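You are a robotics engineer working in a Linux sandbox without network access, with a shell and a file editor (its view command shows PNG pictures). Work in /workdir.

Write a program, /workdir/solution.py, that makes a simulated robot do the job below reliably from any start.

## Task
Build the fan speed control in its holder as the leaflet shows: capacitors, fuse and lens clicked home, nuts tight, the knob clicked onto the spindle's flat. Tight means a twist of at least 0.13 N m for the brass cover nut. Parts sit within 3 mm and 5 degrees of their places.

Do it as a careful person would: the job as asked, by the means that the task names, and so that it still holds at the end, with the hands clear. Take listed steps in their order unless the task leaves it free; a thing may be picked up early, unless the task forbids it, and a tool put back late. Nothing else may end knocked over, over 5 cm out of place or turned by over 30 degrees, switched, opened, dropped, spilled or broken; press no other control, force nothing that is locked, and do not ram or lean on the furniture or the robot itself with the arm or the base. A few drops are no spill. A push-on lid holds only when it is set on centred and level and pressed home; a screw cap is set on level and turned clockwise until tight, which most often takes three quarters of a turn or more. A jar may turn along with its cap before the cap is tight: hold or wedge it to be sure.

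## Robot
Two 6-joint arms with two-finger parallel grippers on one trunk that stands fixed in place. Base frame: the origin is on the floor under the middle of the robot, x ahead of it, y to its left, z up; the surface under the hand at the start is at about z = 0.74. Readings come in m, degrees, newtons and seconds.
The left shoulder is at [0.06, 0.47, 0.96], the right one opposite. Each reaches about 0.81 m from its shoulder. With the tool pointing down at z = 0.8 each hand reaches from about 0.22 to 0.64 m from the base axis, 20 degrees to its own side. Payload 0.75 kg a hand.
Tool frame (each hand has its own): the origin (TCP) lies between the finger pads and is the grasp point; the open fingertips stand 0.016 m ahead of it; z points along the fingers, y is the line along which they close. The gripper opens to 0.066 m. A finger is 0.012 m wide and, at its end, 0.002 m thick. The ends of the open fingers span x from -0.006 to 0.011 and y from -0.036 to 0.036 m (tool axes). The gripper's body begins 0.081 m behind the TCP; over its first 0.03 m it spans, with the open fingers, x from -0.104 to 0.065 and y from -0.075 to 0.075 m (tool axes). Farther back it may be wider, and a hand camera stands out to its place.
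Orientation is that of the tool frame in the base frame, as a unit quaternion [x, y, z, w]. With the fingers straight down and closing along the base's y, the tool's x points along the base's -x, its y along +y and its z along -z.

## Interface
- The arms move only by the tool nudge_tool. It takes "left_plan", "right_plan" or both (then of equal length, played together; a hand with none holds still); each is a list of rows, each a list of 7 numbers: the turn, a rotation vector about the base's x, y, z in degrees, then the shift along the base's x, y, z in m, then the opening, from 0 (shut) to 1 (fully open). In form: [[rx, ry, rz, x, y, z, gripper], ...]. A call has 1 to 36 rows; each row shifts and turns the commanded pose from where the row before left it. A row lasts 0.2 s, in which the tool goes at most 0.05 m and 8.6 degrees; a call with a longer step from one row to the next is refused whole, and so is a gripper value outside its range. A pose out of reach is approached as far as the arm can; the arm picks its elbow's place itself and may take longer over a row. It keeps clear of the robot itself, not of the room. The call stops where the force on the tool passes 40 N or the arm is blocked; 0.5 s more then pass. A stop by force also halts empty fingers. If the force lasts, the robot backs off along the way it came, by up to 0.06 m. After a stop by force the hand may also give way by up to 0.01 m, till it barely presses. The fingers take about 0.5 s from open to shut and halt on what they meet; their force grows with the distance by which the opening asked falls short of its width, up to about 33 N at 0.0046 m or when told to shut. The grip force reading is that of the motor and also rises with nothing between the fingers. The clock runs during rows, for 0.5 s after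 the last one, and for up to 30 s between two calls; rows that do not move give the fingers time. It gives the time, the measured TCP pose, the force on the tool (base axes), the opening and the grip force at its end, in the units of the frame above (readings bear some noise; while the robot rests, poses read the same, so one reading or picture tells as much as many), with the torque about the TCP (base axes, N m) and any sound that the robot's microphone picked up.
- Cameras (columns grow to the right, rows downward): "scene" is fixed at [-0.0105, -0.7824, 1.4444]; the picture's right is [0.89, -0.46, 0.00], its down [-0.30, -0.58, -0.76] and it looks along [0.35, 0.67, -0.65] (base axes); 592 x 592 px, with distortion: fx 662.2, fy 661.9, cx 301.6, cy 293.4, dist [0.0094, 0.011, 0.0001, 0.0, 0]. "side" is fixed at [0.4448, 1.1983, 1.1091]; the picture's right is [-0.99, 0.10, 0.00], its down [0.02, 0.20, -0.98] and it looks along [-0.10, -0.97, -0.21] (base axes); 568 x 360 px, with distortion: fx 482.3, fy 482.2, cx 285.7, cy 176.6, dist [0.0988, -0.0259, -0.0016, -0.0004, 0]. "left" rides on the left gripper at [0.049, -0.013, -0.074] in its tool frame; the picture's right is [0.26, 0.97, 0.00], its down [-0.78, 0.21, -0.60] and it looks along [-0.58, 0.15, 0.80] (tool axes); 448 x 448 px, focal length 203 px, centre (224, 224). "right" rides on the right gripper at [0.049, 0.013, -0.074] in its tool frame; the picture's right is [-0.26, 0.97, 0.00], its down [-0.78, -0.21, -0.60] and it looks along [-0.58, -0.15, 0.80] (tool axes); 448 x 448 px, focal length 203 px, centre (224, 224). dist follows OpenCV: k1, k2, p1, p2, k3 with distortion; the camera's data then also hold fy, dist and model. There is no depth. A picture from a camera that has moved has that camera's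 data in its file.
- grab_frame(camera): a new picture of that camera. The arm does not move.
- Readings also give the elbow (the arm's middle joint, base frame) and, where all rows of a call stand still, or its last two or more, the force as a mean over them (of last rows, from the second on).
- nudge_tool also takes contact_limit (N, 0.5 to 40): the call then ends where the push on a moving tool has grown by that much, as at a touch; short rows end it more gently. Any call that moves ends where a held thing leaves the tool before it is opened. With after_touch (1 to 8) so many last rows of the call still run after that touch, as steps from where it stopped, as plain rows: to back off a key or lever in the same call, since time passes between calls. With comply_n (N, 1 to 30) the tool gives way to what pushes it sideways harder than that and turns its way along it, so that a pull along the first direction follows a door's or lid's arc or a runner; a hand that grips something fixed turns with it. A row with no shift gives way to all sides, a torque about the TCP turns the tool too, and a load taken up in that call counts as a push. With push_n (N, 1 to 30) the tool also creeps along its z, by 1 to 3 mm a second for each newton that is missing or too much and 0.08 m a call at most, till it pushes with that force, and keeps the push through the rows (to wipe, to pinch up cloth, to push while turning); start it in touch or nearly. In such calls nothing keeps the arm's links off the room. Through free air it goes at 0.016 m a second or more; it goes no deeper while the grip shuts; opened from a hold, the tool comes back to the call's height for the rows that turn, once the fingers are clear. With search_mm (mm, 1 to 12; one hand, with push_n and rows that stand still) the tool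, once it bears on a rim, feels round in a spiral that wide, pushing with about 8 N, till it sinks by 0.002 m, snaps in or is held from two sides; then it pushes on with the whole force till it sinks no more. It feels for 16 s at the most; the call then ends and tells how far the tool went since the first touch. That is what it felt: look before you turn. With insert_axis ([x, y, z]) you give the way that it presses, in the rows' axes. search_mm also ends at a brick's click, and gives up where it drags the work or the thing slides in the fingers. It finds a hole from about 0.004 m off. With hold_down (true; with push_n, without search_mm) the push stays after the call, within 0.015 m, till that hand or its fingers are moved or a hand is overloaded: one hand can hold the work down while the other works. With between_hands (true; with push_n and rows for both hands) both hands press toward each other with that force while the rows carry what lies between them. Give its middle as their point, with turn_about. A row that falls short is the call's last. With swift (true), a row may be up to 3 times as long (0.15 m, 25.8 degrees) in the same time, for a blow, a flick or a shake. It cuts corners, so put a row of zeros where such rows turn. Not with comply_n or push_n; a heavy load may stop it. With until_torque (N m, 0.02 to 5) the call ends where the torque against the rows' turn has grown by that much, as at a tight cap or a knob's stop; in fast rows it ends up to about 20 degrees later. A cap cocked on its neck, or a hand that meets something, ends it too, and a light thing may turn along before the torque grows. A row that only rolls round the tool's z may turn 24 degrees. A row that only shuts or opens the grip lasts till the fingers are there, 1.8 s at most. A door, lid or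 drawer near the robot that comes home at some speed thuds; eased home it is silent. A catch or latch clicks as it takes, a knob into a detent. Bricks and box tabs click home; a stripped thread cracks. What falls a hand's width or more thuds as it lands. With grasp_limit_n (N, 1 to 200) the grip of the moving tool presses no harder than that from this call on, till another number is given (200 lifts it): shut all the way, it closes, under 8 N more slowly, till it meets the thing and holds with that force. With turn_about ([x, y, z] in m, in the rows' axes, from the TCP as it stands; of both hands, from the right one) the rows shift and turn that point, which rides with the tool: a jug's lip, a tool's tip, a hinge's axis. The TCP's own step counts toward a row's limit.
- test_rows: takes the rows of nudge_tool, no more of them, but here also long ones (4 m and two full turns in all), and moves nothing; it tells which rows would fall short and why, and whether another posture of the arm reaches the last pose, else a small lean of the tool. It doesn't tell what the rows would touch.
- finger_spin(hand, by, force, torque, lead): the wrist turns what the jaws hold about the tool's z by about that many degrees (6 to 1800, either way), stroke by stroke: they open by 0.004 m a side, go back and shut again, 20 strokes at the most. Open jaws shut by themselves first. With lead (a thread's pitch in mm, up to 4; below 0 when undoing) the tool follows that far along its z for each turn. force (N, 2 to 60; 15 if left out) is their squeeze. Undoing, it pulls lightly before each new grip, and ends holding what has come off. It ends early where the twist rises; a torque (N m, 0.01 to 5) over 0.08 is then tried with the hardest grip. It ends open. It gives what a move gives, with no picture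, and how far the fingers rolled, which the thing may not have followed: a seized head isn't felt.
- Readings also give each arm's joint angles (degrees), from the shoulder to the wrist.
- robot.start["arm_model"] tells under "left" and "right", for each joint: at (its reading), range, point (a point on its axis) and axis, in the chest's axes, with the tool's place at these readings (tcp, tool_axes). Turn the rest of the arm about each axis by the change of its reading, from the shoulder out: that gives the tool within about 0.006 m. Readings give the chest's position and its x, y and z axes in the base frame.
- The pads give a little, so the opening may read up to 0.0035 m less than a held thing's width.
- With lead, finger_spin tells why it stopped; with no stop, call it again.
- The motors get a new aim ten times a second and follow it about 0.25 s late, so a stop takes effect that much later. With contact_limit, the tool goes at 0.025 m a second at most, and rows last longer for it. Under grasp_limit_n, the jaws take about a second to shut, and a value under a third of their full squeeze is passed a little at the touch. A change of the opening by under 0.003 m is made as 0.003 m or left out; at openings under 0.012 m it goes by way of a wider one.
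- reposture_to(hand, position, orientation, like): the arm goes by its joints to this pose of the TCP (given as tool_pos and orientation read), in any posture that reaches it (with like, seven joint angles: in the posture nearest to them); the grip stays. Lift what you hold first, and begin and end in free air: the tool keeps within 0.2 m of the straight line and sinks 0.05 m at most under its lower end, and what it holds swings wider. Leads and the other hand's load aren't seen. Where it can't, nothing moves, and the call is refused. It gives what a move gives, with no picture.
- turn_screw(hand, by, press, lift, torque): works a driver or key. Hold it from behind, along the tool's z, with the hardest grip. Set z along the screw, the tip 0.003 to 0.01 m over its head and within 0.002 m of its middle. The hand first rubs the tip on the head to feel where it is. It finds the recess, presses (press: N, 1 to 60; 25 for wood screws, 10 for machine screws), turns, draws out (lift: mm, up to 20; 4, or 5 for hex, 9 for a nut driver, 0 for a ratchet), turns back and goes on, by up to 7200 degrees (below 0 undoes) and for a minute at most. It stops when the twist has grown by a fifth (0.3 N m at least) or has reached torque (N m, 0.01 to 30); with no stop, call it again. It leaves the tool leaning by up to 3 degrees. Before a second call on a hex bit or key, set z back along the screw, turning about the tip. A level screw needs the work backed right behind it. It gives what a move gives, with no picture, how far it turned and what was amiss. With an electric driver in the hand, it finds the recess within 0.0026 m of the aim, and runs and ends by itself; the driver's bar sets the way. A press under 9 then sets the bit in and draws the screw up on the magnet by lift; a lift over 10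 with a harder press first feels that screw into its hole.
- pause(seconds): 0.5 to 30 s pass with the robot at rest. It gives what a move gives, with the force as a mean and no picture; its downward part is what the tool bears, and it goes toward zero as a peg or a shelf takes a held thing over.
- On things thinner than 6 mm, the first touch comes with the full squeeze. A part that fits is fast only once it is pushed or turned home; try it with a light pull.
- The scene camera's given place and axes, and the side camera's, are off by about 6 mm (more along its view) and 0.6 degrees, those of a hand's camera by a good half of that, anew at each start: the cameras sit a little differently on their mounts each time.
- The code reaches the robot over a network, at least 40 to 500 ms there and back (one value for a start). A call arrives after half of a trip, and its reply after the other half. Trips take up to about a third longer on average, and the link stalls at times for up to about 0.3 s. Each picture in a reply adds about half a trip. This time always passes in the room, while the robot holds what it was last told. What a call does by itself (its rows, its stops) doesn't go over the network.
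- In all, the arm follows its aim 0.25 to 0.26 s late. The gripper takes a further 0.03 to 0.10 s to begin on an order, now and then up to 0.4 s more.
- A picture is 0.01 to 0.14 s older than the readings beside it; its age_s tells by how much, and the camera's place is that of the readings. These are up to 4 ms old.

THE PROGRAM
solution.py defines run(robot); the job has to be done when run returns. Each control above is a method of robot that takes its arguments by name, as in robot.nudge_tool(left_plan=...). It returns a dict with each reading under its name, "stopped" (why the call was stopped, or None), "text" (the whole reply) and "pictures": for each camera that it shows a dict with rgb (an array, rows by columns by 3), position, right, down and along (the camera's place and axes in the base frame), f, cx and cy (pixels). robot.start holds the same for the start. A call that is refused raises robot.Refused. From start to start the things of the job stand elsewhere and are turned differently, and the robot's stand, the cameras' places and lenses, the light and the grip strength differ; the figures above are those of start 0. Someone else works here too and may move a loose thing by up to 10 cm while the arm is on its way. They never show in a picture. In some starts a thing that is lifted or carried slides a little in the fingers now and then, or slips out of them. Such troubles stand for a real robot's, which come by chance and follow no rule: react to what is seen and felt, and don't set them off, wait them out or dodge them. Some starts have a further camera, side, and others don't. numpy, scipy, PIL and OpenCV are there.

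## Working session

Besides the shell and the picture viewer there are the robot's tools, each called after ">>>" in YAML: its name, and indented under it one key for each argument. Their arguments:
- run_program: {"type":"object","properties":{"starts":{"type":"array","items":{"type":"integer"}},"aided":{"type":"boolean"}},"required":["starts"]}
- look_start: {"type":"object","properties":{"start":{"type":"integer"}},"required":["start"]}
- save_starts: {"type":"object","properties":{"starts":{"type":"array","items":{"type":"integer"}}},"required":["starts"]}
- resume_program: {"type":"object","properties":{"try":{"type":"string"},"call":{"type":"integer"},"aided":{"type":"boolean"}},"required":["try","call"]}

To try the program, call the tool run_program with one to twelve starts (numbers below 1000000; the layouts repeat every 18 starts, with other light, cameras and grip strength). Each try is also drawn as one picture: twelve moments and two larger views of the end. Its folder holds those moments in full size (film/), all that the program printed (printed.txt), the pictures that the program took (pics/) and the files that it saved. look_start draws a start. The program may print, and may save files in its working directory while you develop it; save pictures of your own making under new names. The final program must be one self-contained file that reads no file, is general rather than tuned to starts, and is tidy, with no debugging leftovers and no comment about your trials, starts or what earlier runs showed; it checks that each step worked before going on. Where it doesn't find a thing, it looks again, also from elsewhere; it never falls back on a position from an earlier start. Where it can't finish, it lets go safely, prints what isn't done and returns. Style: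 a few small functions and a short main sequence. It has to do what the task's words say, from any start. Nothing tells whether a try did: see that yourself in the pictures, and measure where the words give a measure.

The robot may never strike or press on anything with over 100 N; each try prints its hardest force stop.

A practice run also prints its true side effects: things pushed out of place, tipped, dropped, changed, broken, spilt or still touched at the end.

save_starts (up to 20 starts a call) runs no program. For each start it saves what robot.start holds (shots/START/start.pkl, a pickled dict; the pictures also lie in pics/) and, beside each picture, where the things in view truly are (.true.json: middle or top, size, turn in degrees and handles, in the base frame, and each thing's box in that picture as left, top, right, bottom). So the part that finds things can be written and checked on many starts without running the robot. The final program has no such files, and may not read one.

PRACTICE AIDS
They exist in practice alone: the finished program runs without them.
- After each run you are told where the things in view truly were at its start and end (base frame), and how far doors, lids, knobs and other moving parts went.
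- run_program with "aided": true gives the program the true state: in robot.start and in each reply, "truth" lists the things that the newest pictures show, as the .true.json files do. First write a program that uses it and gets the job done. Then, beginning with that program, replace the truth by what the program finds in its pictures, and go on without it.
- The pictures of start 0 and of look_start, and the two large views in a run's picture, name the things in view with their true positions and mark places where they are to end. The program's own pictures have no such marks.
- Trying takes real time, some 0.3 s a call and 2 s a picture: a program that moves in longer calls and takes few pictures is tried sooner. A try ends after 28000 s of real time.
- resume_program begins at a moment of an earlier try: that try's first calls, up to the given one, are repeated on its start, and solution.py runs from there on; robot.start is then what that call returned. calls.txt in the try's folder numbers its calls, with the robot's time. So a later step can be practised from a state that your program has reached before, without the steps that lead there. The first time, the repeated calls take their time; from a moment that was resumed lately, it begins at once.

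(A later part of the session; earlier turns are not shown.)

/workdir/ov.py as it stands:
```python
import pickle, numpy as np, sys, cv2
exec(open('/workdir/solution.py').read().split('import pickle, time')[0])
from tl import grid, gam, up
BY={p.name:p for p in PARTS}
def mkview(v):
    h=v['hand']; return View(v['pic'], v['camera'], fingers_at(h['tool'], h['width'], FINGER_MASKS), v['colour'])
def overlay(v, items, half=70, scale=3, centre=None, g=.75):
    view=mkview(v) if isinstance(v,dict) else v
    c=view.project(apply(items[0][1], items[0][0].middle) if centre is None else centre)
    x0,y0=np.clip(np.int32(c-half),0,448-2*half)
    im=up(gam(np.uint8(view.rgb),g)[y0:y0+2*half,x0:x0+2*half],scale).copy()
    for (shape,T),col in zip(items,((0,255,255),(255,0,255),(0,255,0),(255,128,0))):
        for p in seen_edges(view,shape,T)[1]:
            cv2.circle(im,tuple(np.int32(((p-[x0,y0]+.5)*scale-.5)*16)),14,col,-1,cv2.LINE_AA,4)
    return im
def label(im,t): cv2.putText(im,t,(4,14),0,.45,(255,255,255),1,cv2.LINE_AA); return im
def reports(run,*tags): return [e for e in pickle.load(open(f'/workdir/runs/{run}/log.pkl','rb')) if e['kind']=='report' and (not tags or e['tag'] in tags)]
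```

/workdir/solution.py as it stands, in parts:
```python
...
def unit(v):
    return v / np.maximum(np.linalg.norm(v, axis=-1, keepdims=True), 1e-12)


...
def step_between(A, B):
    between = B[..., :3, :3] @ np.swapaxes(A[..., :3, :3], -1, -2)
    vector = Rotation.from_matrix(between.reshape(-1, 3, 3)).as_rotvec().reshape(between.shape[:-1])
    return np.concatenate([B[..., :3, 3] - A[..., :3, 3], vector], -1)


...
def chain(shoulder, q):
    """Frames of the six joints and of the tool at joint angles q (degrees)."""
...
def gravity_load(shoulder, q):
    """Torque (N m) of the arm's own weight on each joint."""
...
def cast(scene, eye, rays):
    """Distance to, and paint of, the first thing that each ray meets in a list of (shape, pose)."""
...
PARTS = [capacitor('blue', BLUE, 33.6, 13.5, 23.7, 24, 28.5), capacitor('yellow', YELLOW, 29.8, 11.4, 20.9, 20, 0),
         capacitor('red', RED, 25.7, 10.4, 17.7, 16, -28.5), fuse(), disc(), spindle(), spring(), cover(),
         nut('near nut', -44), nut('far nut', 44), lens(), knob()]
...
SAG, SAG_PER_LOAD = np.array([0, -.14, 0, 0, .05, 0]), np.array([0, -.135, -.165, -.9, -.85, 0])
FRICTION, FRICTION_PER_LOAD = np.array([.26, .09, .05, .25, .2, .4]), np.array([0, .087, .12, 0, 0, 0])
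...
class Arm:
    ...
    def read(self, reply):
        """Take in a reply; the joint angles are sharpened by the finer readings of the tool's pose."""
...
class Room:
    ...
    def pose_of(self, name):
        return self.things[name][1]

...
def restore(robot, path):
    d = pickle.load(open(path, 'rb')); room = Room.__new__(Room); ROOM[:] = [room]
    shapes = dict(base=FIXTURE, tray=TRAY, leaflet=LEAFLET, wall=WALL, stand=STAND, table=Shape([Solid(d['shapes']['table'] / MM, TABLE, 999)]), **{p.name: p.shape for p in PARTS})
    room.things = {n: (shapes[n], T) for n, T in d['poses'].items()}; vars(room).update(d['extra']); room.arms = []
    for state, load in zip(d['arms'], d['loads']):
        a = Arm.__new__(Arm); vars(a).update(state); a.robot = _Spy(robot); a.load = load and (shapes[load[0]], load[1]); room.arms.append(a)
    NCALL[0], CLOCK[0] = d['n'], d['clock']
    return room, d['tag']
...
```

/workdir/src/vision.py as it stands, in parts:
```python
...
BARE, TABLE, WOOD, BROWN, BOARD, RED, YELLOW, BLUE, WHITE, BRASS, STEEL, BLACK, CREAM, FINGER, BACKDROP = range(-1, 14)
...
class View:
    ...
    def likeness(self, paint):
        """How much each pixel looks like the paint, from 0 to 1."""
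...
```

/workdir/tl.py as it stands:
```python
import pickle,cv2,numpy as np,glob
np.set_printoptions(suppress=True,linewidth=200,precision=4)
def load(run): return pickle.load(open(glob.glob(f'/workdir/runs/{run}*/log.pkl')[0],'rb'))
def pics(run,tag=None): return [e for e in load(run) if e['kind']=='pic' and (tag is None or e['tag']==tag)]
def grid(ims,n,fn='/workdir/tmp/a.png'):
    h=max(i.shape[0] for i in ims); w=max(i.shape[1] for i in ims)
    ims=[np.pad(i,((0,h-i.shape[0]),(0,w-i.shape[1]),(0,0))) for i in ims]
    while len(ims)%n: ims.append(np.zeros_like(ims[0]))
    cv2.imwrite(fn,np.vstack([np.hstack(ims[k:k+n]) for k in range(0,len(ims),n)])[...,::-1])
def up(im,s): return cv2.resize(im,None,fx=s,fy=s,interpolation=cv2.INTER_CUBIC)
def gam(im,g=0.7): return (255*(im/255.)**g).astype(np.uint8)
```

View /workdir/tmp/a.png

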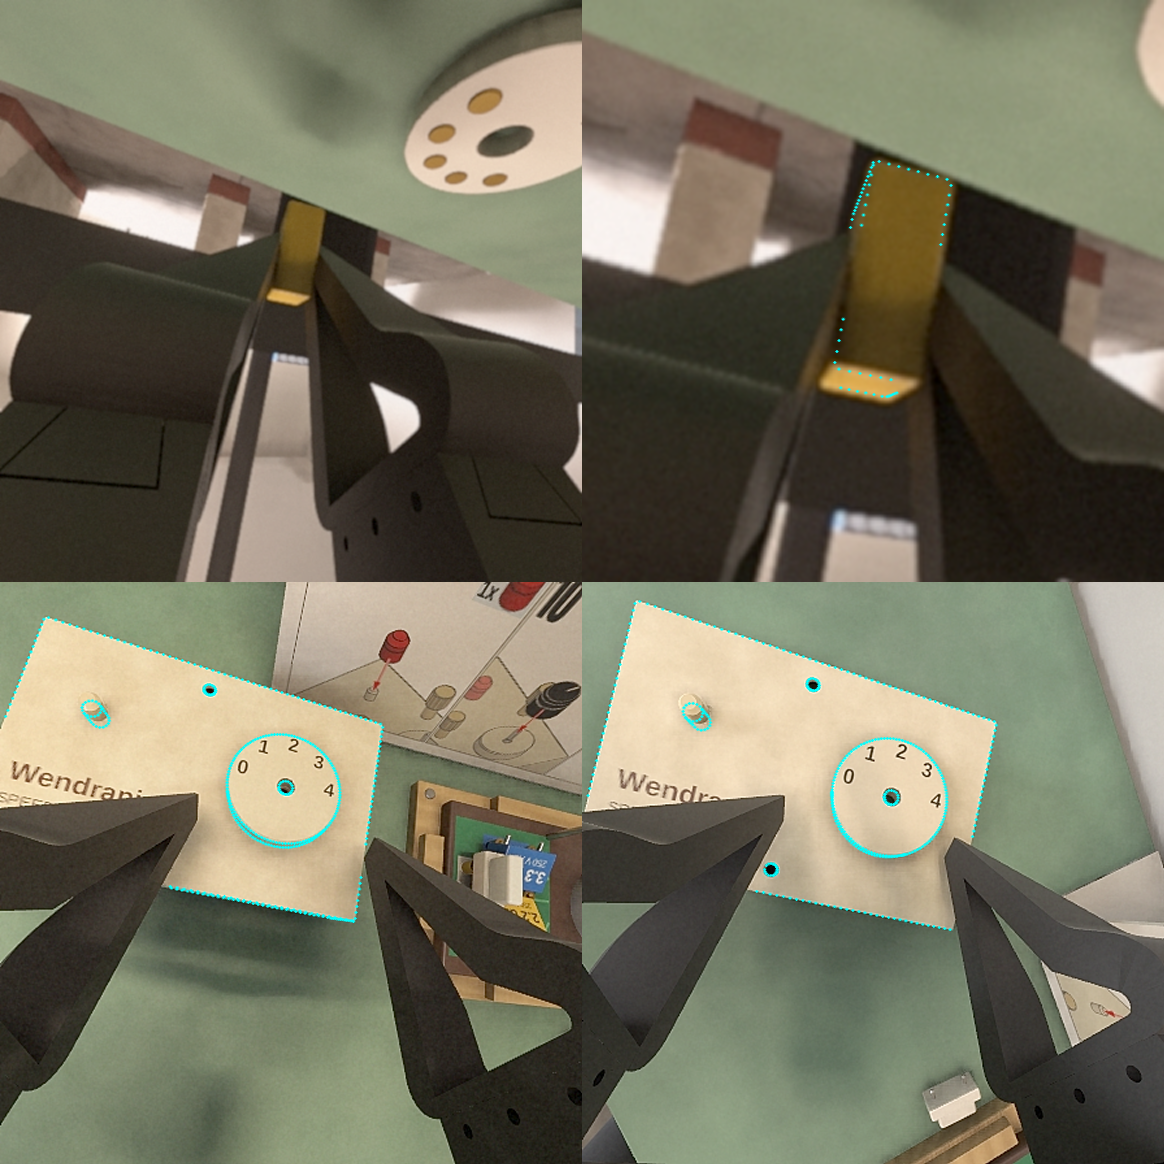

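```bash
cd /workdir && ./py - <<'E'
import json,glob
d=json.load(open(glob.glob('shots/1/pics/*scene*.true.json')[0]))
for t in (d['things'] if isinstance(d,dict) else d): print(t)
E
cat py; cat > tmp/v1.py <<'E'
from ov import *
e=reports('015_start0','load')[-1]; v=e['views'][0]
print(v['colour'], [x['views'][0]['colour'] for x in reports('015_start0','load')[-4:]])
view=mkview(v); print(view.table_colour, view.colour[195,235], view.likeness(YELLOW)[195,235])
ims=[]
for r in ('015_start1','015_start4'):
  for e in reports(r,'inspect')[-1:]:
    for v in e['views']: ims.append(overlay(v,[(BY[e['part']].shape,e['T'])],half=130,scale=2))
grid(ims,3)
E
./py tmp/v1.py
```

```text
{'name': 'white contact disc', 'centre': [0.439, 0.241, 0.744], 'size': [0.056, 0.053, 0.009], 'yaw': -16.0, 'tilt': 0, 'foot_top_z': [0.74, 0.749], 'box': [379, 187, 407, 210]}
{'name': 'wiper spindle', 'centre': [0.545, -0.19, 0.781], 'size': [0.016, 0.03, 0.059], 'yaw': 72.0, 'tilt': 0, 'foot_top_z': [0.752, 0.811], 'box': [359, 383, 376, 402]}
{'name': 'pressure spring', 'centre': [0.624, -0.107, 0.746], 'size': [0.013, 0.013, 0.016], 'yaw': -4.0, 'tilt': 90, 'foot_top_z': [0.738, 0.754], 'box': [423, 368, 433, 380]}
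{'name': 'cream cover', 'centre': [0.582, 0.271, 0.763], 'size': [0.17, 0.11, 0.047], 'yaw': -92.0, 'tilt': 0, 'foot_top_z': [0.74, 0.787], 'box': [424, 163, 507, 251]}
{'name': 'red film capacitor', 'centre': [0.433, -0.307, 0.745], 'size': [0.026, 0.011, 0.024], 'yaw': 79.0, 'tilt': 90, 'foot_top_z': [0.74, 0.751], 'box': [265, 426, 284, 446]}
{'name': 'yellow film capacitor', 'centre': [0.444, 0.071, 0.746], 'size': [0.03, 0.012, 0.027], 'yaw': 56.0, 'tilt': 90, 'foot_top_z': [0.74, 0.752], 'box': [357, 253, 376, 270]}
{'name': 'blue film capacitor', 'centre': [0.417, -0.264, 0.747], 'size': [0.034, 0.014, 0.03], 'yaw': -14.0, 'tilt': 90, 'foot_top_z': [0.74, 0.754], 'box': [262, 396, 288, 422]}
{'name': 'porcelain fuse carrier', 'centre': [0.437, -0.212, 0.746], 'size': [0.013, 0.034, 0.027], 'yaw': -61.0, 'tilt': 90, 'foot_top_z': [0.74, 0.753], 'box': [290, 376, 311, 394]}
{'name': 'brass cover nut', 'centre': [0.638, -0.337, 0.749], 'size': [0.018, 0.018, 0.024], 'yaw': -51.0, 'tilt': 90, 'foot_top_z': [0.74, 0.758], 'box': [382, 498, 397, 518]}
{'name': 'brass cover nut', 'centre': [0.637, -0.219, 0.749], 'size': [0.018, 0.018, 0.024], 'yaw': -147.0, 'tilt': 90, 'foot_top_z': [0.74, 0.758], 'box': [406, 429, 424, 441]}
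{'name': 'red lamp lens', 'centre': [0.682, -0.303, 0.747], 'size': [0.016, 0.016, 0.014], 'yaw': -85.0, 'tilt': 0, 'foot_top_z': [0.74, 0.754], 'box': [420, 493, 432, 506]}
{'name': 'black pointer knob', 'centre': [0.463, -0.011, 0.749], 'size': [0.032, 0.032, 0.018], 'yaw': 153.0, 'tilt': 0, 'foot_top_z': [0.74, 0.758], 'box': [350, 287, 368, 306]}
{'name': 'speed control base', 'centre': [0.565, 0.03, 0.779], 'size': [0.17, 0.11, 0.059], 'yaw': -90.0, 'tilt': 0, 'foot_top_z': [0.75, 0.809], 'box': [376, 251, 463, 346]}
{'name': 'speed control parts board', 'centre': [0.54, -0.235, 0.751], 'size': [0.24, 0.15, 0.022], 'yaw': -90.0, 'tilt': 0, 'foot_top_z': [0.74, 0.762], 'box': [279, 343, 422, 514]}
{'name': 'speed control leaflet', 'centre': [0.721, 0.03, 0.887], 'size': [0.42, 0.121, 0.295], 'yaw': -90.0, 'tilt': 0, 'foot_top_z': [0.74, 1.035], 'box': [437, 129, 605, 454]}
#!/bin/bash
cd /workdir
OMP_NUM_THREADS=1 OPENBLAS_NUM_THREADS=1 PYTHONPATH=/workdir:$PYTHONPATH python "$@"
[-0.0594  0.2625  4.911 ] [array([-0.074 ,  0.2397,  4.9116], dtype=float32), array([-0.0835,  0.2416,  4.9355], dtype=float32), array([-0.0944,  0.2539,  4.8867], dtype=float32), array([-0.0594,  0.2625,  4.911 ], dtype=float32)]
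[-0.0594  0.2625  4.911 ] [ 0.1616  0.8666 -0.3538] 0.9985547
```

View /workdir/tmp/a.png

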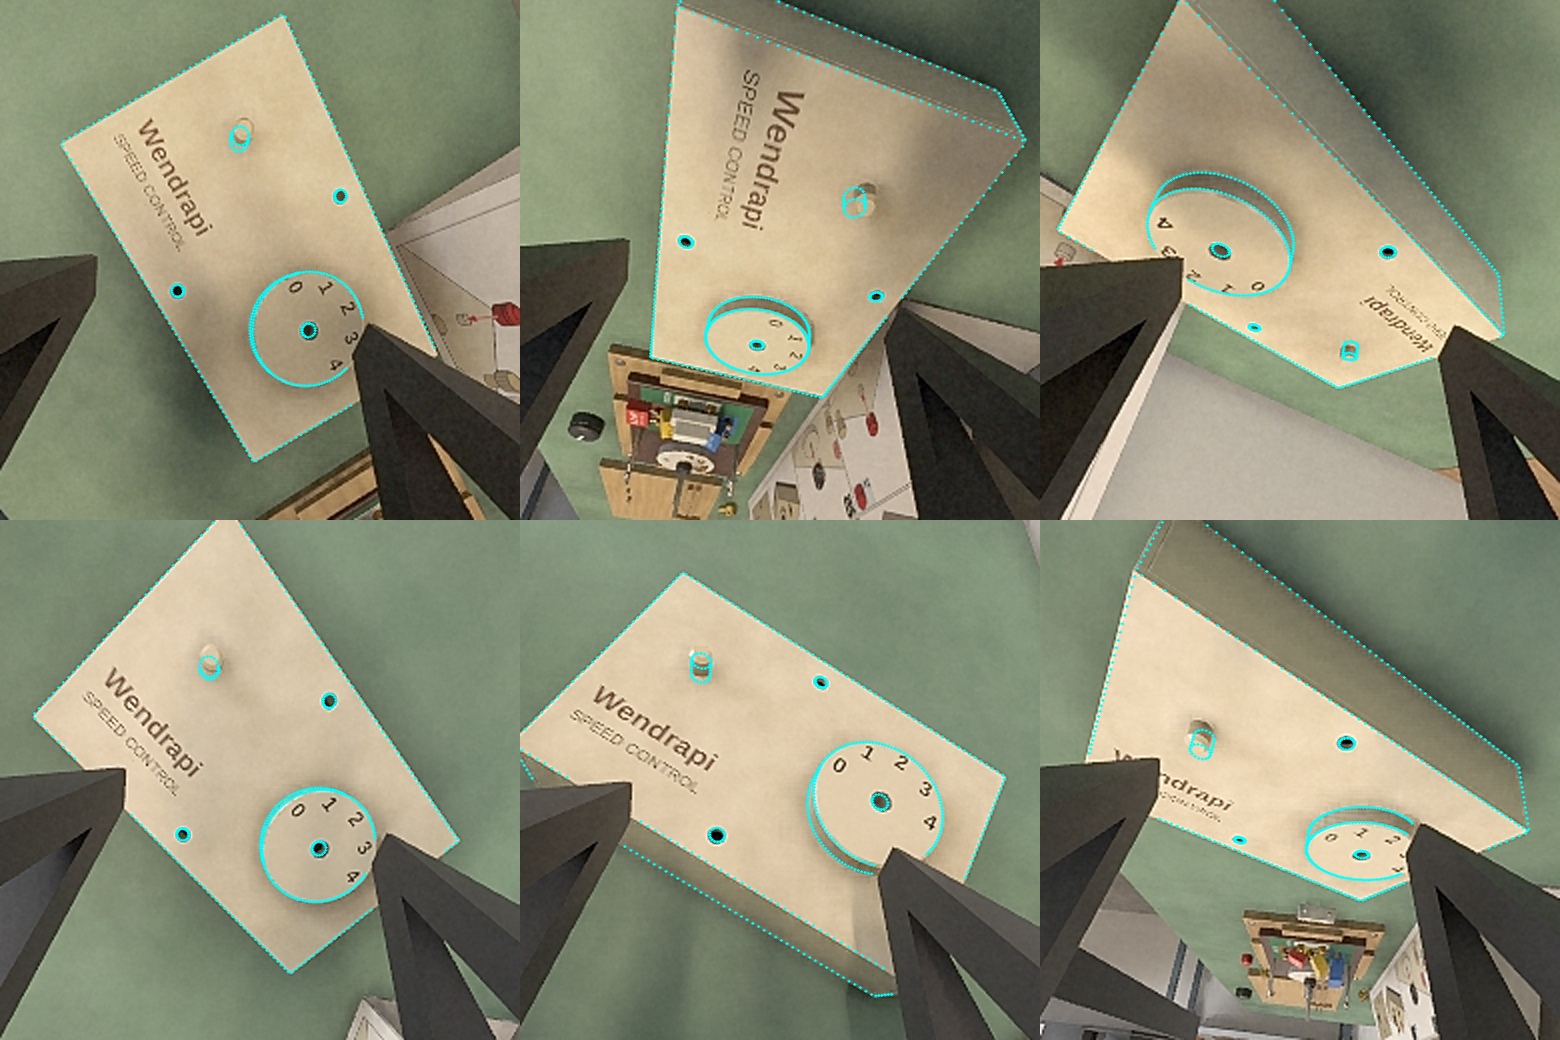

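```bash
cd /workdir && cat tmp/c2.py; ./py tmp/c2.py 015_start1 1255 1280;  ./py tmp/c2.py 015_start4 1270 1290; ./py tmp/c2.py 015_start1 445 459
```

```text
import pickle, numpy as np, sys
exec(open('solution.py').read().split('import pickle, time')[0])
np.set_printoptions(suppress=True, linewidth=220, precision=2, sign=' ', floatmode='fixed')
s,t0,t1=sys.argv[1],float(sys.argv[2]),float(sys.argv[3])
L=pickle.load(open(f'runs/{s}/log.pkl','rb'))
prev={}
for e in L:
    if e['kind']=='move':
        p=prev.get(e['h']); prev[e['h']]=e
        if p and t0<=e['t']<=t1:
            print('%5.1f'%e['t'],e['h'][0],'dq',e['q']-p['q'],'da',e['aim']-p['aim'],'a-q',e['aim']-e['q'],'dx',(e['T']-p['T'])[:3,3]*1e3)
    elif t0<=e['t']<=t1: print(e['tag'])
print(prev['left']['q'])
1260.3 l dq [  1.35  -0.33  17.86  51.47 -29.64 151.99] da [ 0.00  0.00  0.00  0.00  0.00  0.00] a-q [  -1.79   -2.25  -18.14  -51.50   30.56 -151.87] dx [ 21.27  -5.31 -33.68]
1261.3 l dq [ 0.00 -0.05  0.25  1.01 -0.89  3.53] da [  2.05  -0.71  19.27  52.57 -31.41 156.41] a-q [ 0.26 -2.90  0.87  0.06  0.04  1.00] dx [-1.02 -2.55 -0.67]
approach
1263.3 l dq [ 1.65  5.81 -5.25  1.36 -0.43 -0.65] da [ 1.65  7.33 -6.42  0.91 -0.31 -0.62] a-q [ 0.26 -1.39 -0.30 -0.38  0.15  1.04] dx [ 22.23   2.74 -25.21]
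1265.7 l dq [ 0.34  1.65 -2.66  0.80 -0.44  0.39] da [ 0.52  1.92 -1.98  1.20 -1.10  0.00] a-q [ 0.43 -1.11  0.38  0.02 -0.51  0.65] dx [11.76 -5.09 -0.67]
1268.9 l dq [ 0.13 -0.74  1.15 -0.17 -0.46  0.33] da [ 0.15 -0.68  1.32 -0.13 -0.40  0.00] a-q [ 0.46 -1.05  0.55  0.06 -0.45  0.31] dx [-4.19  2.43  0.23]
1272.1 l dq [ 0.09 -0.04  0.11  0.11  0.00 -0.29] da [ 0.03  0.04  0.08 -0.17  0.01 -0.00] a-q [ 0.39 -0.98  0.53 -0.23 -0.44  0.60] dx [-0.00  1.10 -0.17]
1273.7 l dq [-0.15  0.17 -0.34 -0.43 -0.01  0.46] da [ 0.00  0.00  0.00  0.00  0.00  0.00] a-q [ 0.54 -1.15  0.87  0.21 -0.43  0.14] dx [ 0.37 -2.09 -0.12]
1276.5 l dq [-0.11  0.01 -0.03  0.01  0.42  0.02] da [ 0.00  0.00  0.00  0.00  0.00  0.00] a-q [ 0.66 -1.16  0.90  0.19 -0.85  0.12] dx [ 0.03  0.27  0.43]
1278.5 l dq [-2.22 -6.33  6.67 -1.00  1.78 -1.00] da [-3.17 -8.52  6.65 -2.06  2.74  0.38] a-q [-0.29 -3.34  0.87 -0.87  0.12  1.50] dx [-29.29   0.37  23.76]
[-34.62  33.78 103.58  83.38  21.87  73.48]
1273.1 l dq [-42.60   3.61   4.30  73.73 -10.11 -66.97] da [-42.82   4.22   3.32  72.90  -8.98 -63.63] a-q [-1.06 -0.86 -2.33 -0.68  2.41  1.82] dx [  -0.57 -112.23  -27.12]
approach
1275.0 l dq [ 2.14  3.12 -0.34  2.98 -3.35 -0.62] da [ 3.13  3.26 -0.38  2.86 -4.02 -0.81] a-q [-0.07 -0.73 -2.37 -0.80  1.73  1.63] dx [ 12.62  11.69 -21.34]
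1277.5 l dq [ 0.55  0.39 -0.43  1.42 -0.58 -0.50] da [ 0.88  1.19  0.02  0.92 -1.21 -1.31] a-q [ 0.26  0.07 -1.92 -1.29  1.11  0.82] dx [ 6.90  2.38  0.01]
1280.8 l dq [ 0.09 -0.11 -0.17 -0.63 -0.19  0.02] da [ 0.00 -0.04 -0.00 -0.65 -0.18  0.23] a-q [ 0.17  0.13 -1.76 -1.31  1.12  1.03] dx [ 0.28 -1.04  0.33]
1284.0 l dq [-0.12  0.14 -0.08 -0.09  0.47  0.27] da [-0.06  0.10  0.00 -0.14  0.14  0.26] a-q [ 0.24  0.09 -1.68 -1.36  0.80  1.02] dx [-1.16  0.32 -0.40]
1285.5 l dq [ 0.17  0.13 -0.19  0.74 -0.48 -0.39] da [ 0.00  0.00  0.00  0.00  0.00  0.00] a-q [ 0.07 -0.05 -1.49 -2.10  1.27  1.41] dx [ 3.53 -0.10  0.23]
1287.0 l dq [ 0.03 -0.05 -0.04  0.36 -0.43 -0.02] da [ 0.00  0.00  0.00  0.00  0.00  0.00] a-q [ 0.04  0.01 -1.45 -2.46  1.70  1.43] dx [ 1.87 -1.03  0.61]
1289.0 l dq [-2.77 -4.35  1.95 -3.43  3.14  0.84] da [-3.97 -6.67  0.82 -1.35  3.70  1.06] a-q [-1.17 -2.31 -2.59 -0.39  2.26  1.65] dx [-20.57 -13.08  23.76]
[-35.91  31.46 102.62  46.14  57.09  58.81]
446.4 l dq [-19.29  29.74 -59.18  58.40  61.03   3.38] da [-19.05  32.72 -63.03  58.21  63.38   5.55] a-q [-0.26  0.33 -3.88  0.09  2.40  1.25] dx [-10.97 -46.89   2.29]
approach
448.2 l dq [ 1.44  0.37  6.27 -0.29 -5.69 -1.62] da [ 2.00 -0.63  8.05 -0.67 -6.94 -2.10] a-q [ 0.30 -0.67 -2.10 -0.30  1.15  0.77] dx [  4.87  16.36 -35.99]
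450.6 l dq [-0.01 -0.10  0.39  0.67 -1.11 -0.00] da [ 0.49  0.25  1.39  1.20 -1.67 -0.33] a-q [ 0.80 -0.31 -1.10  0.24  0.60  0.44] dx [ 3.02 -1.21 -0.61]
453.8 l dq [ 0.61  0.90 -1.87 -0.22  1.12  0.84] da [ 0.53  0.06 -0.67 -0.15  0.42  0.73] a-q [ 0.71 -1.15  0.10  0.31 -0.10  0.34] dx [ 4.70  2.53  0.09]
457.0 l dq [ 0.27 -0.68  1.39  0.17 -1.03 -0.24] da [-0.05 -0.38  0.43  0.02 -0.18  0.04] a-q [ 0.39 -0.86 -0.85  0.16  0.75  0.61] dx [ 2.04  2.29 -0.10]
458.5 l dq [-0.02  0.00  0.01  0.06 -0.00  0.02] da [ 0.00  0.00  0.00  0.00  0.00  0.00] a-q [ 0.41 -0.86 -0.86  0.10  0.76  0.59] dx [ 0.00 -0.01  0.00]
[-34.62  33.78 103.58  83.38  21.87  73.48]
```

```bash
cd /workdir && cat > tmp/c3.py <<'E'
import pickle, numpy as np, sys
exec(open('solution.py').read().split('import pickle, time')[0])
np.set_printoptions(suppress=True, linewidth=220, precision=2, sign=' ', floatmode='fixed')
s,h=sys.argv[1],sys.argv[2]
L=pickle.load(open(f'runs/{s}/log.pkl','rb'))
sh=np.array([.06,.47*(1 if h=='left' else -1),.96])
prev=None; last=''
for i,e in enumerate(L):
    if e['kind']=='move' and e['h']==h:
        p=prev; prev=e
        if p and not e.get('sent'): print('%6.1f anchor'%e['t']); continue
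        nxt=L[i+1] if i+1<len(L) else {}
        if p and nxt.get('tag') in ('approach','load','inspect','sight','stroke') and last!=nxt.get('tag'):
            load=gravity_load(sh,e['q']); res=e['aim']-e['q']-SAG-SAG_PER_LOAD*load
            st=step_between(chain(sh,e['q'])[6], chain(sh,e['q']+res)[6])
            print('%6.1f'%e['t'],'%-8s'%nxt['tag'],res,'fr',(FRICTION+FRICTION_PER_LOAD*abs(load))[1:3]*np.sign(e['q']-p['q'])[1:3],st*np.repeat([1e3,57.3],3))
        last=nxt.get('tag') if nxt.get('tag')=='stroke' else ''
E
./py tmp/c3.py 015_start1 left | awk 'NR>4' | cut -c1-140
```

```text
 116.3 sight    [ 0.31  0.98 -0.80  0.10  0.41 -0.04] fr [ 0.87 -0.48] [ 2.09  2.13 -5.32  0.02  0.41 -0.04]
 122.9 sight    [-0.19  0.99 -0.43 -0.07  0.38  0.32] fr [-0.90 -0.53] [-1.77 -0.95 -8.19  0.84  0.58 -0.33]
 129.7 sight    [ 0.21 -0.84  0.63 -0.27 -0.36 -0.28] fr [-0.71  0.43] [ 0.08  3.47  3.72 -0.12  0.05  0.81]
 137.8 sight    [-0.12  0.56 -0.61 -1.49  0.41  1.46] fr [-0.71 -0.47] [-0.42 -2.00 -2.86  0.31  0.49 -0.16]
 284.2 approach [-0.22  0.47  0.34  0.81 -0.29 -0.95] fr [ 0.86 -0.43] [-2.76  0.15 -5.53  0.12  0.07 -0.38]
 298.2 load     [ 0.25 -0.78  0.35 -0.16  0.14  0.24] fr [-0.88  0.46] [ 2.35  1.82  5.96 -0.19 -0.17  0.30]
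 307.1 anchor
 313.8 load     [-0.00  1.44 -1.54 -0.42  0.70  0.40] fr [ 0.94 -0.51] [ 0.82 -0.64 -7.73  0.40  0.50  0.22]
 321.1 load     [-0.16  0.89 -0.38 -0.19  0.34 -0.03] fr [-0.95 -0.51] [-2.37  0.02 -8.28  0.48  0.63  0.12]
 422.4 load     [ 0.03  0.69  0.03 -0.92 -0.12  0.71] fr [ 0.95 -0.50] [-2.95  0.68 -9.17  0.26  1.08 -0.23]
 436.1 inspect  [-0.50 -1.42  0.52  0.43  0.15 -0.92] fr [-0.79  0.44] [-3.05 -2.99 10.04 -0.40 -0.36 -0.03]
 446.4 approach [-0.26  1.84 -3.26 -0.09  2.27  1.25] fr [ 0.97 -0.50] [-2.36 -1.66 -1.73  0.92  0.73 -0.36]
 460.5 load     [ 0.19 -0.63 -1.57 -0.43  1.61  1.62] fr [-0.95  0.49] [ 2.15 -2.08 13.53 -0.31  0.39 -0.44]
 468.8 anchor
 470.8 load     [-0.39 -1.66  0.39 -0.59 -0.42  0.99] fr [-0.78  0.36] [-2.39 -4.86 11.38 -0.59 -0.01 -0.69]
 496.9 inspect  [-0.05  0.31 -0.56  0.18  1.29 -0.35] fr [-0.82  0.47] [-2.01  0.34 -1.07  0.57  0.90 -0.12]
 505.2 approach [-0.10 -0.44  0.68  0.54 -0.33 -0.48] fr [-0.72  0.34] [-3.70  1.70 -0.66  0.56  0.37 -0.08]
 519.2 load     [-0.24 -1.94  0.82  0.63 -0.35 -0.84] fr [-0.75  0.38] [-1.40 -0.66 12.15 -0.14 -0.62 -0.01]
 527.7 anchor
 532.3 load     [ 0.06  0.36 -0.51  0.63  0.73 -0.94] fr [ 0.95 -0.51] [-0.62  1.58 -2.29  0.54  0.75  0.13]
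 539.6 load     [-0.37  1.07  0.64  1.30 -0.58 -0.38] fr [ 0.95 -0.51] [ -5.19   2.22 -17.57   1.78   0.73  -0.18]
 589.2 load     [-0.12  1.22  2.12  1.94 -1.08 -0.40] fr [ 0.95 -0.50] [ -8.77   9.70 -28.10   2.97   1.48   0.08]
 591.4 anchor
 599.0 anchor
 684.5 approach [-0.07  0.80 -0.48 -0.04 -0.34 -0.02] fr [ 0.88 -0.48] [-0.67 -1.86 -5.44 -0.01  0.19 -0.23]
 698.5 load     [ 0.20 -1.14  0.70 -0.22  0.07  0.19] fr [-0.91  0.49] [ 1.13  1.89  7.70 -0.31 -0.05  0.20]
 707.0 anchor
 710.6 load     [ 0.14  0.59 -0.05 -0.53 -0.12  0.53] fr [ 0.86  0.44] [-0.71  2.21 -6.76  0.52  0.69  0.05]
 717.8 load     [-0.02  0.46  0.14  0.22 -0.50 -0.66] fr [-0.87 -0.44] [-1.57 -0.28 -5.62 -0.23  0.40 -0.13]
 811.0 load     [ 0.50 -0.18  1.40  0.33 -1.29 -0.35] fr [-0.87 -0.43] [-1.54  5.34 -6.71  0.12  1.03 -0.45]
 903.6 inspect  [-0.59 -0.28  1.27  0.28  0.60 -0.72] fr [-0.86  0.47] [-7.95  4.00 -3.97  1.15  0.52  0.16]
 915.6 approach [-0.02 -0.46  1.60 -0.01 -0.43  0.14] fr [-0.79  0.39] [-6.37  4.41 -4.03  0.79  0.69  0.17]
 929.7 load     [-0.28 -2.24  1.91 -0.25 -0.50 -0.20] fr [-0.82 -0.41] [-4.17  0.92 11.35 -0.08 -0.29  0.37]
 938.1 anchor
 941.2 load     [ 0.30 -0.23  0.88  0.15  0.45 -0.07] fr [ 0.92 -0.48] [-3.18  3.99 -2.67  0.26  0.89 -0.07]
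 948.7 load     [ 0.10  0.97  1.36 -0.15  0.13  0.96] fr [ 0.92 -0.48] [ -8.65   4.10 -17.31   0.74   1.58  -0.56]
 983.4 load     [-0.27  0.35  2.02 -0.50 -0.41  1.18] fr [ 0.92 -0.48] [-10.28   1.13 -13.96   0.60   1.20  -0.49]
 998.1 inspect  [-0.46 -0.12  0.16 -0.33  0.64 -0.11] fr [ 0.83 -0.43] [-4.84 -1.83  0.83  0.30  0.54 -0.01]
1009.6 anchor
1010.8 approach [-0.52 -1.83  1.50 -0.04 -0.05  0.83] fr [-0.77  0.38] [-5.00 -0.19  8.51 -0.02  0.21 -1.19]
1024.8 load     [-0.17 -1.70  0.98 -0.16  0.43  0.70] fr [-0.76  0.38] [-2.49  0.93  9.69  0.00  0.02 -0.43]
1031.6 load     [-0.36 -0.50  1.12  0.18 -0.25 -0.20] fr [ 0.97 -0.52] [-4.77 -0.94 -1.08  0.27  0.20 -0.37]
1038.9 load     [-0.26 -0.25  0.91  0.48 -0.04 -0.52] fr [-0.97  0.52] [-3.54  0.74 -2.67  0.47  0.19 -0.03]
1060.2 load     [-0.19 -0.76  2.23  0.10 -0.45  0.04] fr [-0.98  0.52] [-6.22  3.07 -5.17  0.84  0.68 -0.45]
1247.8 inspect  [-0.44 -1.35  0.30 -0.27  0.92  0.12] fr [-0.79  0.48] [-3.63 -1.85  9.95 -0.11 -0.17 -0.01]
1260.3 anchor
1261.3 approach [ 0.26 -1.76  1.36 -0.05 -0.09  1.00] fr [-0.74  0.41] [-2.59  4.30  8.62  0.39 -0.33 -0.49]
```

```bash
cd /workdir && ./py tmp/c3.py 015_start4 right | grep -v anchor | cut -c1-140;  ./py tmp/c3.py 015_start4 left | grep -v anchor | cut -c1-140 | tail -32; head -c 1500 runs/015_start4/calls.txt
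```

```text
  15.4 sight    [-0.28  0.63  0.84 -0.11 -0.37  0.27] fr [ 0.83  0.50] [ -0.01  -5.20 -11.06  -0.89   0.62  -0.21]
  22.9 sight    [-0.11  0.65  0.22 -0.45  0.12  0.24] fr [-0.70  0.46] [-1.45 -2.54 -7.80 -0.77  0.73  0.05]
  31.1 sight    [ 0.13  0.64  0.49 -0.24 -0.38  0.13] fr [ 0.73  0.43] [-3.81 -1.88 -9.41 -0.95  0.72  0.49]
  37.2 sight    [-0.29  0.72 -0.29  0.37  0.22 -0.72] fr [ 0.88 -0.54] [ 1.44 -1.53 -5.99 -0.38  0.44  0.29]
  44.7 sight    [ 0.39 -0.89  0.62  0.00 -0.02 -0.64] fr [-0.69  0.46] [-4.05 -0.08  4.27 -0.10 -0.32  0.89]
  52.4 sight    [-0.24  0.71 -0.24  0.05  0.02 -0.09] fr [ 0.78 -0.45] [ 1.75 -1.57 -5.12 -0.16  0.38 -0.21]
  56.2 sight    [ 0.29 -0.81  0.83  0.98 -0.14 -0.68] fr [-0.64  0.42] [-3.56 -1.30  2.33  0.06 -0.03 -0.15]
  64.2 sight    [ 0.32  0.88 -0.55 -0.13  0.09 -0.38] fr [ 0.92 -0.52] [-1.91  2.24 -6.07 -0.47  0.11  0.70]
 216.3 inspect  [-0.45  0.54 -0.29  0.43  0.14 -1.04] fr [ 0.66 -0.39] [ 2.13 -1.09 -2.43  0.11  0.20  0.28]
 228.1 approach [ 0.33  0.52 -0.16 -0.18 -0.01  0.40] fr [ 0.76 -0.43] [-1.71  0.91 -3.35 -0.40  0.05  0.05]
 239.5 load     [ 0.17 -0.93 -0.18 -0.04 -0.10 -0.73] fr [-0.75 -0.42] [ 1.68  3.99  7.59  0.99 -0.70  0.92]
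 249.0 load     [ 0.25  0.53 -0.02  0.03 -0.41  0.36] fr [ 0.84 -0.45] [-2.05  1.19 -4.68 -0.08  0.11 -0.16]
 272.0 inspect  [-0.26 -0.80  0.59 -0.02 -0.02 -0.27] fr [-0.79  0.46] [ 1.14 -2.57  4.22  0.16 -0.22  0.01]
 437.4 inspect  [ 0.15 -0.72  0.52  0.10 -0.12  0.15] fr [-0.77  0.44] [-1.43  0.92  4.08  0.20 -0.23 -0.09]
 453.4 approach [ 0.10  0.74  0.31  0.13  0.14 -0.48] fr [-0.72  0.40] [-4.35 -1.80 -8.34 -0.81  0.99  0.37]
 464.8 load     [-0.21 -0.70  0.36 -0.23  0.18 -0.02] fr [-0.76  0.42] [ 0.47 -2.67  4.47 -0.12 -0.28 -0.12]
 474.6 load     [ 0.11  0.69  0.37 -0.16 -0.23  0.03] fr [ 0.78  0.37] [-3.62 -3.02 -9.29 -1.02  0.60  0.11]
 852.5 inspect  [ 0.09  0.83  0.14  0.19  0.07 -0.08] fr [ 0.89 -0.49] [-3.22 -1.64 -9.31 -0.70  0.81  0.04]
 863.9 approach [-0.43 -0.69 -0.28  0.35  0.35 -0.98] fr [-0.89 -0.51] [ 3.72 -1.32  8.33  0.46 -0.43  0.38]
 872.2 load     [-0.26 -0.80 -0.47  0.30  0.32 -0.52] fr [-0.91 -0.51] [ 3.97  0.76 10.61  0.71 -0.65  0.12]
 876.6 load     [ 0.00  0.92  0.18  0.02  0.50 -0.50] fr [-0.85  0.47] [ -3.27  -4.51 -10.63  -1.34   0.73   0.55]
1094.1 inspect  [ 0.16  0.79 -0.46 -0.23 -0.30 -0.62] fr [ 0.76 -0.42] [ 1.74  0.58 -4.62 -0.05 -0.09  0.81]
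1102.7 approach [ 0.04  1.14 -0.67 -0.09  0.21  0.05] fr [ 0.84 -0.44] [ 0.12  0.06 -6.21 -0.36  0.57 -0.01]
1114.0 load     [-0.26 -0.73 -0.34  0.10 -0.09 -0.59] fr [-0.81 -0.43] [ 4.07 -0.18  6.20  0.66 -0.81  0.22]
1125.1 load     [ 0.09  1.06 -0.43  0.08  0.31  0.07] fr [ 0.90 -0.50] [-2.17  0.15 -8.75 -0.49  0.80  0.14]
1129.5 load     [-0.40  0.83 -0.24  0.61 -0.31 -0.90] fr [ 0.90 -0.49] [ 2.77 -1.90 -6.40  0.16  0.11 -0.03]
1154.2 load     [-0.13  0.79  0.10  0.03 -0.38 -0.49] fr [ 0.91 -0.49] [ 0.03 -2.26 -8.61 -0.41  0.14  0.10]
1171.0 inspect  [-0.53  0.72 -0.55  0.14  0.41 -0.71] fr [ 0.70 -0.42] [ 2.32 -2.76 -3.21 -0.07  0.36  0.18]
1180.2 approach [ 0.10  0.83 -0.64 -0.39  0.31 -0.63] fr [ 0.74 -0.42] [ 1.38  0.56 -3.28 -0.75  0.26  0.81]
1194.7 load     [-0.24 -0.69 -0.43 -0.02  0.01 -0.45] fr [-0.74 -0.41] [ 4.47  1.25  7.13  0.59 -0.72  0.18]
1200.2 load     [-0.02  0.87 -0.22 -0.15  0.12 -0.26] fr [ 0.90 -0.51] [-0.07 -1.19 -7.83 -0.79  0.31  0.23]
1207.8 load     [-0.29  0.82  0.61 -0.52 -0.06  0.45] fr [ 0.90 -0.51] [  0.80  -6.36 -11.86  -1.22   0.48  -0.54]
1239.9 load     [-0.39 -0.02  1.32  0.12 -0.55 -0.29] fr [ 0.90 -0.49] [-0.71 -6.53 -7.01 -0.61  0.58 -0.02]
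 151.7 sight    [-0.45  0.84 -0.36  0.30 -0.07  0.24] fr [ 0.85 -0.50] [-2.06 -2.79 -6.13  0.53  0.03 -0.77]
 285.4 approach [-0.47  1.02 -0.79  0.36 -0.62 -0.20] fr [ 0.73 -0.36] [-1.18 -2.53 -6.92  0.76 -0.06 -0.31]
 296.7 load     [-0.22 -0.67  0.20  0.75 -0.55 -0.94] fr [-0.77  0.39] [-0.85 -0.19  3.46  0.31 -0.15  0.09]
 309.6 load     [-0.36  0.96 -0.47  0.39 -0.37 -0.35] fr [ 0.85 -0.46] [-1.47 -3.94 -6.26  0.07 -0.02 -0.51]
 317.8 load     [-0.18  0.83  0.28  0.71 -0.43 -1.13] fr [ 0.84  0.45] [-2.38  0.36 -8.70  0.17  0.19 -0.02]
 412.6 load     [-0.17  0.47  0.43 -0.13 -0.22 -0.09] fr [ 0.84 -0.44] [-3.77  1.14 -7.15  0.43  0.62 -0.16]
 509.6 inspect  [-0.25  0.83 -0.68 -0.52  1.29  0.65] fr [-0.82  0.46] [-3.52  1.14 -4.86  1.31  0.81 -0.21]
 515.8 approach [-0.11  0.67 -0.46 -1.12  0.74  1.78] fr [-0.79  0.42] [-2.46  1.99 -4.95  1.63  0.77 -0.36]
 530.6 load     [ 0.24 -1.16 -0.12 -1.42  0.53  2.06] fr [-0.80  0.42] [ 0.47  0.31  8.77  0.12  0.58 -0.16]
 541.1 load     [ 0.42  0.69 -0.45  0.37  0.47 -0.31] fr [ 0.81 -0.41] [ 1.56  2.69 -4.27  0.13  0.59  0.03]
 549.3 load     [-0.15  0.56 -0.49 -0.11  0.10  0.49] fr [-0.81 -0.42] [-0.07 -1.91 -2.52 -0.08 -0.21 -0.46]
 651.0 load     [-0.38  0.36 -0.34  1.07  0.08 -0.69] fr [ 0.81 -0.41] [-2.94 -1.62 -3.40  0.67  0.20 -0.71]
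 665.9 inspect  [ 0.10  0.34 -1.31  0.09  2.50  0.47] fr [-0.74  0.42] [ 0.39  1.08  0.96  1.02  1.16 -0.39]
 674.0 approach [-0.28  0.45 -1.41 -1.29  1.31  2.25] fr [ 0.80 -0.41] [-1.63 -3.88  1.04  0.73  1.27 -0.52]
 688.5 load     [ 0.25 -1.38 -0.80 -1.54  1.10  2.87] fr [-0.80  0.40] [ 1.99 -2.00 13.16 -0.22  0.79 -0.42]
 703.0 load     [-0.50 -0.02 -0.31 -0.78  0.38  2.60] fr [ 0.78  0.38] [-3.13 -2.74  0.94  1.72  0.20 -1.27]
 710.8 load     [-0.32  0.60 -1.10 -0.98  0.45  1.73] fr [ 0.79 -0.39] [-0.74 -3.71 -1.15  0.85  0.12 -0.36]
 822.8 load     [ 0.02 -0.14 -0.82 -1.70  0.07  2.58] fr [ 0.80 -0.38] [ 0.48 -1.86  2.29  0.73  0.64 -0.18]
 906.0 inspect  [-0.21 -0.28 -1.18  4.67  0.51 -4.93] fr [-0.73  0.38] [ 1.53 -1.35  3.71  1.11  0.19 -0.12]
 912.0 approach [-0.30 -0.52 -1.43  2.22 -0.01 -2.47] fr [ 0.75 -0.36] [ 4.45 -3.93  6.90  0.51 -0.68 -0.32]
 926.5 load     [-0.38 -1.96 -0.74  2.63 -0.06 -3.43] fr [-0.76  0.38] [ 2.91 -4.29 16.34  0.22 -0.77 -0.01]
 939.5 load     [-0.11  0.08 -1.58  1.19  0.78 -1.94] fr [ 0.79 -0.41] [ 4.00 -3.79  5.79 -0.16  0.16 -0.07]
 947.3 load     [-0.72  0.97 -1.00  1.42  0.18 -1.70] fr [-0.79  0.41] [-3.41 -4.58 -6.03  0.83  0.81 -0.62]
 983.1 load     [-0.45  0.21 -1.14  1.59  0.54 -2.10] fr [ 0.79 -0.41] [-0.32 -4.17  1.75  0.38  0.46 -0.41]
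 996.9 inspect  [ 0.21  0.54 -2.54 -0.65  2.07  0.32] fr [ 0.82 -0.42] [ 4.24 -4.46  6.63 -0.31  0.42  0.49]
1009.9 approach [-0.68  1.25 -3.24  0.19  3.04  0.72] fr [ 0.84 -0.44] [ 0.60 -7.08  5.00  1.01  0.58 -0.82]
1024.5 load     [-0.28 -0.52 -3.08  0.22  2.85  0.56] fr [-0.82  0.42] [ 6.96 -8.35 17.79 -0.24 -0.74 -0.35]
1034.0 load     [-0.51  1.04 -3.14 -0.03  1.90  0.98] fr [ 0.92 -0.49] [ 0.81 -8.55  5.50  0.22 -0.40 -0.94]
1041.8 load     [-0.44  1.33 -2.75 -0.10  2.21  0.28] fr [ 0.92  0.49] [-0.97 -4.85 -0.28  0.75  0.28 -0.12]
1070.1 load     [-0.30  1.09 -2.78 -0.73  2.05  1.01] fr [-0.93 -0.49] [-0.33 -5.85  2.15  0.32  0.39 -0.41]
1264.5 inspect  [-0.85 -0.38 -0.86  0.41  1.04 -1.52] fr [-0.70  0.41] [ 1.43 -5.25  6.26  0.29  0.39 -0.16]
1273.1 approach [-1.06  0.24 -1.87 -0.87  2.22  1.82] fr [ 0.71  0.38] [ 0.33 -8.83  6.22  0.89  0.65 -0.79]
1 0.9 s reposture_to
2 1.7 s reposture_to
3 4.4 s nudge_tool
4 5.9 s nudge_tool
5 7.3 s nudge_tool
6 7.5 s grab_frame
7 9.1 s nudge_tool
8 9.3 s grab_frame
9 10.0 s grab_frame
10 15.4 s nudge_tool
11 15.6 s grab_frame
12 22.9 s nudge_tool
13 23.0 s grab_frame
14 31.1 s nudge_tool
15 31.3 s grab_frame
16 37.2 s nudge_tool
17 37.3 s grab_frame
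18 44.7 s nudge_tool
19 44.9 s grab_frame
20 52.4 s nudge_tool
21 52.6 s grab_frame
22 56.2 s nudge_tool
23 56.3 s grab_frame
24 64.2 s nudge_tool
25 64.4 s grab_frame
26 66.9 s nudge_tool
27 67.1 s grab_frame
28 68.9 s nudge_tool
29 69.0 s grab_frame
30 71.2 s nudge_tool
31 71.4 s grab_frame
32 73.5 s nudge_tool
33 73.7 s grab_frame
34 75.9 s nudge_tool
35 76.0 s grab_frame
36 78.1 s nudge_tool
37 78.2 s grab_frame
38 80.2 s nudge_tool
39 80.4 s grab_frame
40 82.7 s nudge_tool
41 82.8 s grab_frame
42 86.6 s nudge_tool
43 90.7 s nudge_tool
44 92.2 s nudge_tool
45 92.3 s grab_frame
46 94.4 s nudge_tool
47 94.5 s grab_frame
48 95.1 s grab_frame
49 101.0 s nudge_tool
50 101.2 s grab_frame
51 108.8 s nudge_tool
52 109.0 s grab_frame
53 112.1 s nudge_tool
54 112.2 s grab_frame
55 119.0 s nudge_tool
56 119.2 s grab_frame
57 128.0 s nudge_tool
58 128.2 s grab_frame
59 135.3 s nudge_tool
60 135.5 s grab_frame
61 143.8 s nudge_tool
62 143.9 s grab_frame
63 151.7 s nudge_tool
64 151.8 s grab_frame
65 154.3 s nudge_tool
66 154.5 s grab_frame
67 156.5 s nudge_tool
68 156.6 s grab_frame
69 158.8 s nudge_tool
70 159.0 s grab_frame
71 161.0 s nudge_tool
```

```bash
cd /workdir && cat > tmp/off.py <<'E'
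import sys, types
src=open('/workdir/solution.py').read()
exec(src)
from tl import grid, gam, up
BY={p.name:p for p in PARTS}
def ck(run,n):
    return restore(types.SimpleNamespace(start={}), f'/workdir/runs/{run}/ck{n}.pkl')[0]
def topview(room, fn='/workdir/tmp/a.png', extra=(), c=(.5,0), half=.3, px=900):
    g=np.linspace(half,-half,px); P=np.dstack([*np.meshgrid(g+c[0],g+c[1],indexing='ij'),np.full((px,px),.74)]).reshape(-1,3)
    eye=np.r_[c,30.]
    d,p=cast([t for n,t in room.things.items() if n not in ('wall',)]+list(extra),eye,unit(P-eye))
    pal=np.array([(90,130,90),(200,160,100),(90,60,50),(30,120,60),(220,30,30),(230,200,30),(30,60,220),(250,250,250),(190,150,50),(150,150,160),(20,20,20),(240,230,190),(70,70,70),(200,200,200),(0,0,0)],np.uint8)
    cv2.imwrite(fn,pal[p].reshape(px,px,3)[...,::-1])
E
cat > tmp/v2.py <<'E'
exec(open('/workdir/tmp/off.py').read())
room=ck('015_start1',457)
print(room.pose_of('spring')); topview(room, c=(.55,-.1), half=.2)
E
./py tmp/v2.py; cat tmp/t2.py sim.py
```

```text
[[-0.9847  0.0004  0.1744  0.6222]
 [ 0.1744  0.0012  0.9847 -0.1139]
 [ 0.0001  1.     -0.0013  0.7452]
 [ 0.      0.      0.      1.    ]]
from sim import *
import sys,time
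for k in map(int,sys.argv[1:]):
    room=layout(k,np.random.default_rng(k)); B=room.pose_of('base'); print('==',k,B[:2,3])
    for p in PARTS:
        if p.name not in room.things: room.things[p.name]=(p.shape,B@p.place); continue
        t=time.time(); out=[]
        for n in range(4):
            try: c=next_carry(room,p,B@p.place)
            except Setback as e: out.append('FAIL'); break
            out.append(f'{c.arm.side[0]} w{c.width*1e3:.0f} [{describe(c.pick)}]>[{describe(c.target@c.grasp)}]'+(' q2=%.0f'%c.arm.joints(c.target@c.grasp)[2] if c.last else ''))
            room.things[p.name]=(p.shape,c.target)
            if c.last: break
        room.things[p.name]=(p.shape,B@p.place)
        print(p.name[:8].ljust(8),'%.1fs'%(time.time()-t),' | '.join(out))
from ds import *
import json
class Fake:
    def __init__(s,k): s.start=pickle.load(open(f'/workdir/shots/{k}/start.pkl','rb'))
KEY={'blue capacitor':'blue film','yellow capacitor':'yellow film','red capacitor':'red film','fuse':'fuse','contact disc':'disc','spindle':'spindle','spring':'spring','cover':'cream','near nut':'nut','far nut':'nut','lens':'lens','knob':'knob'}
def layout(k,rng):
    room=Room(Fake(k)); tr=truths(k)
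    get=lambda n:[t for t in tr if n in t['name']]
    b=get('control base')[0]['centre']; room.things['base']=(FIXTURE,shift([*b[:2],BASE_Z]))
    l=get('leaflet')
    if l: l=l[0]['centre']; room.things['leaflet']=(LEAFLET,shift([l[0]-.062,l[1],.74]))
    room.things['wall']=(WALL,shift([b[0]+.09,0,.74]))
    t=get('board')[0]; room.things['tray']=(TRAY,shift([*t['centre'][:2],TRAY_Z])@turn(Z,t['yaw']+90))
    g=CHART; room.inland=np.minimum(g[...,0]-b[0]+.17,np.minimum(g[...,1]-b[1]+.55,.55-g[...,1]))
    for p in PARTS:
        ts=get(KEY[p.name]); 
        if len(ts)<=(p.name=='far nut'): continue
        t=ts[p.name=='far nut']
        z=.752 if t['foot_top_z'][0]>.749 else .74
        rest=p.rests[0] if (t['tilt']>60)==(p.rests[0][2,2]<.5) or len(p.rests)==1 else p.rests[1]
        yaw=t['yaw']+90+180*rng.integers(2) if p.name=='cover' else rng.uniform(0,360)
        c=np.r_[t['centre'][:2],z]
        for n in range(300):
            T=p.resting(turn(Z,yaw)@rest,c+np.r_[rng.normal(size=2)*n*1e-4,0])
            if min(sh.distance(apply(inverse(U)@T,p.shape.skin_points)).min() for sh,U in room.things.values())>-2e-4: break
        room.things[p.name]=(p.shape,T)
    return room
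def describe(T):
    z=T[:3,2]; return 'h%.0f t%.0f %s'%(np.degrees(np.arctan2(z[1],z[0])),np.degrees(np.arccos(-z[2])),'top' if T[2,0]>0 else 'low')
```

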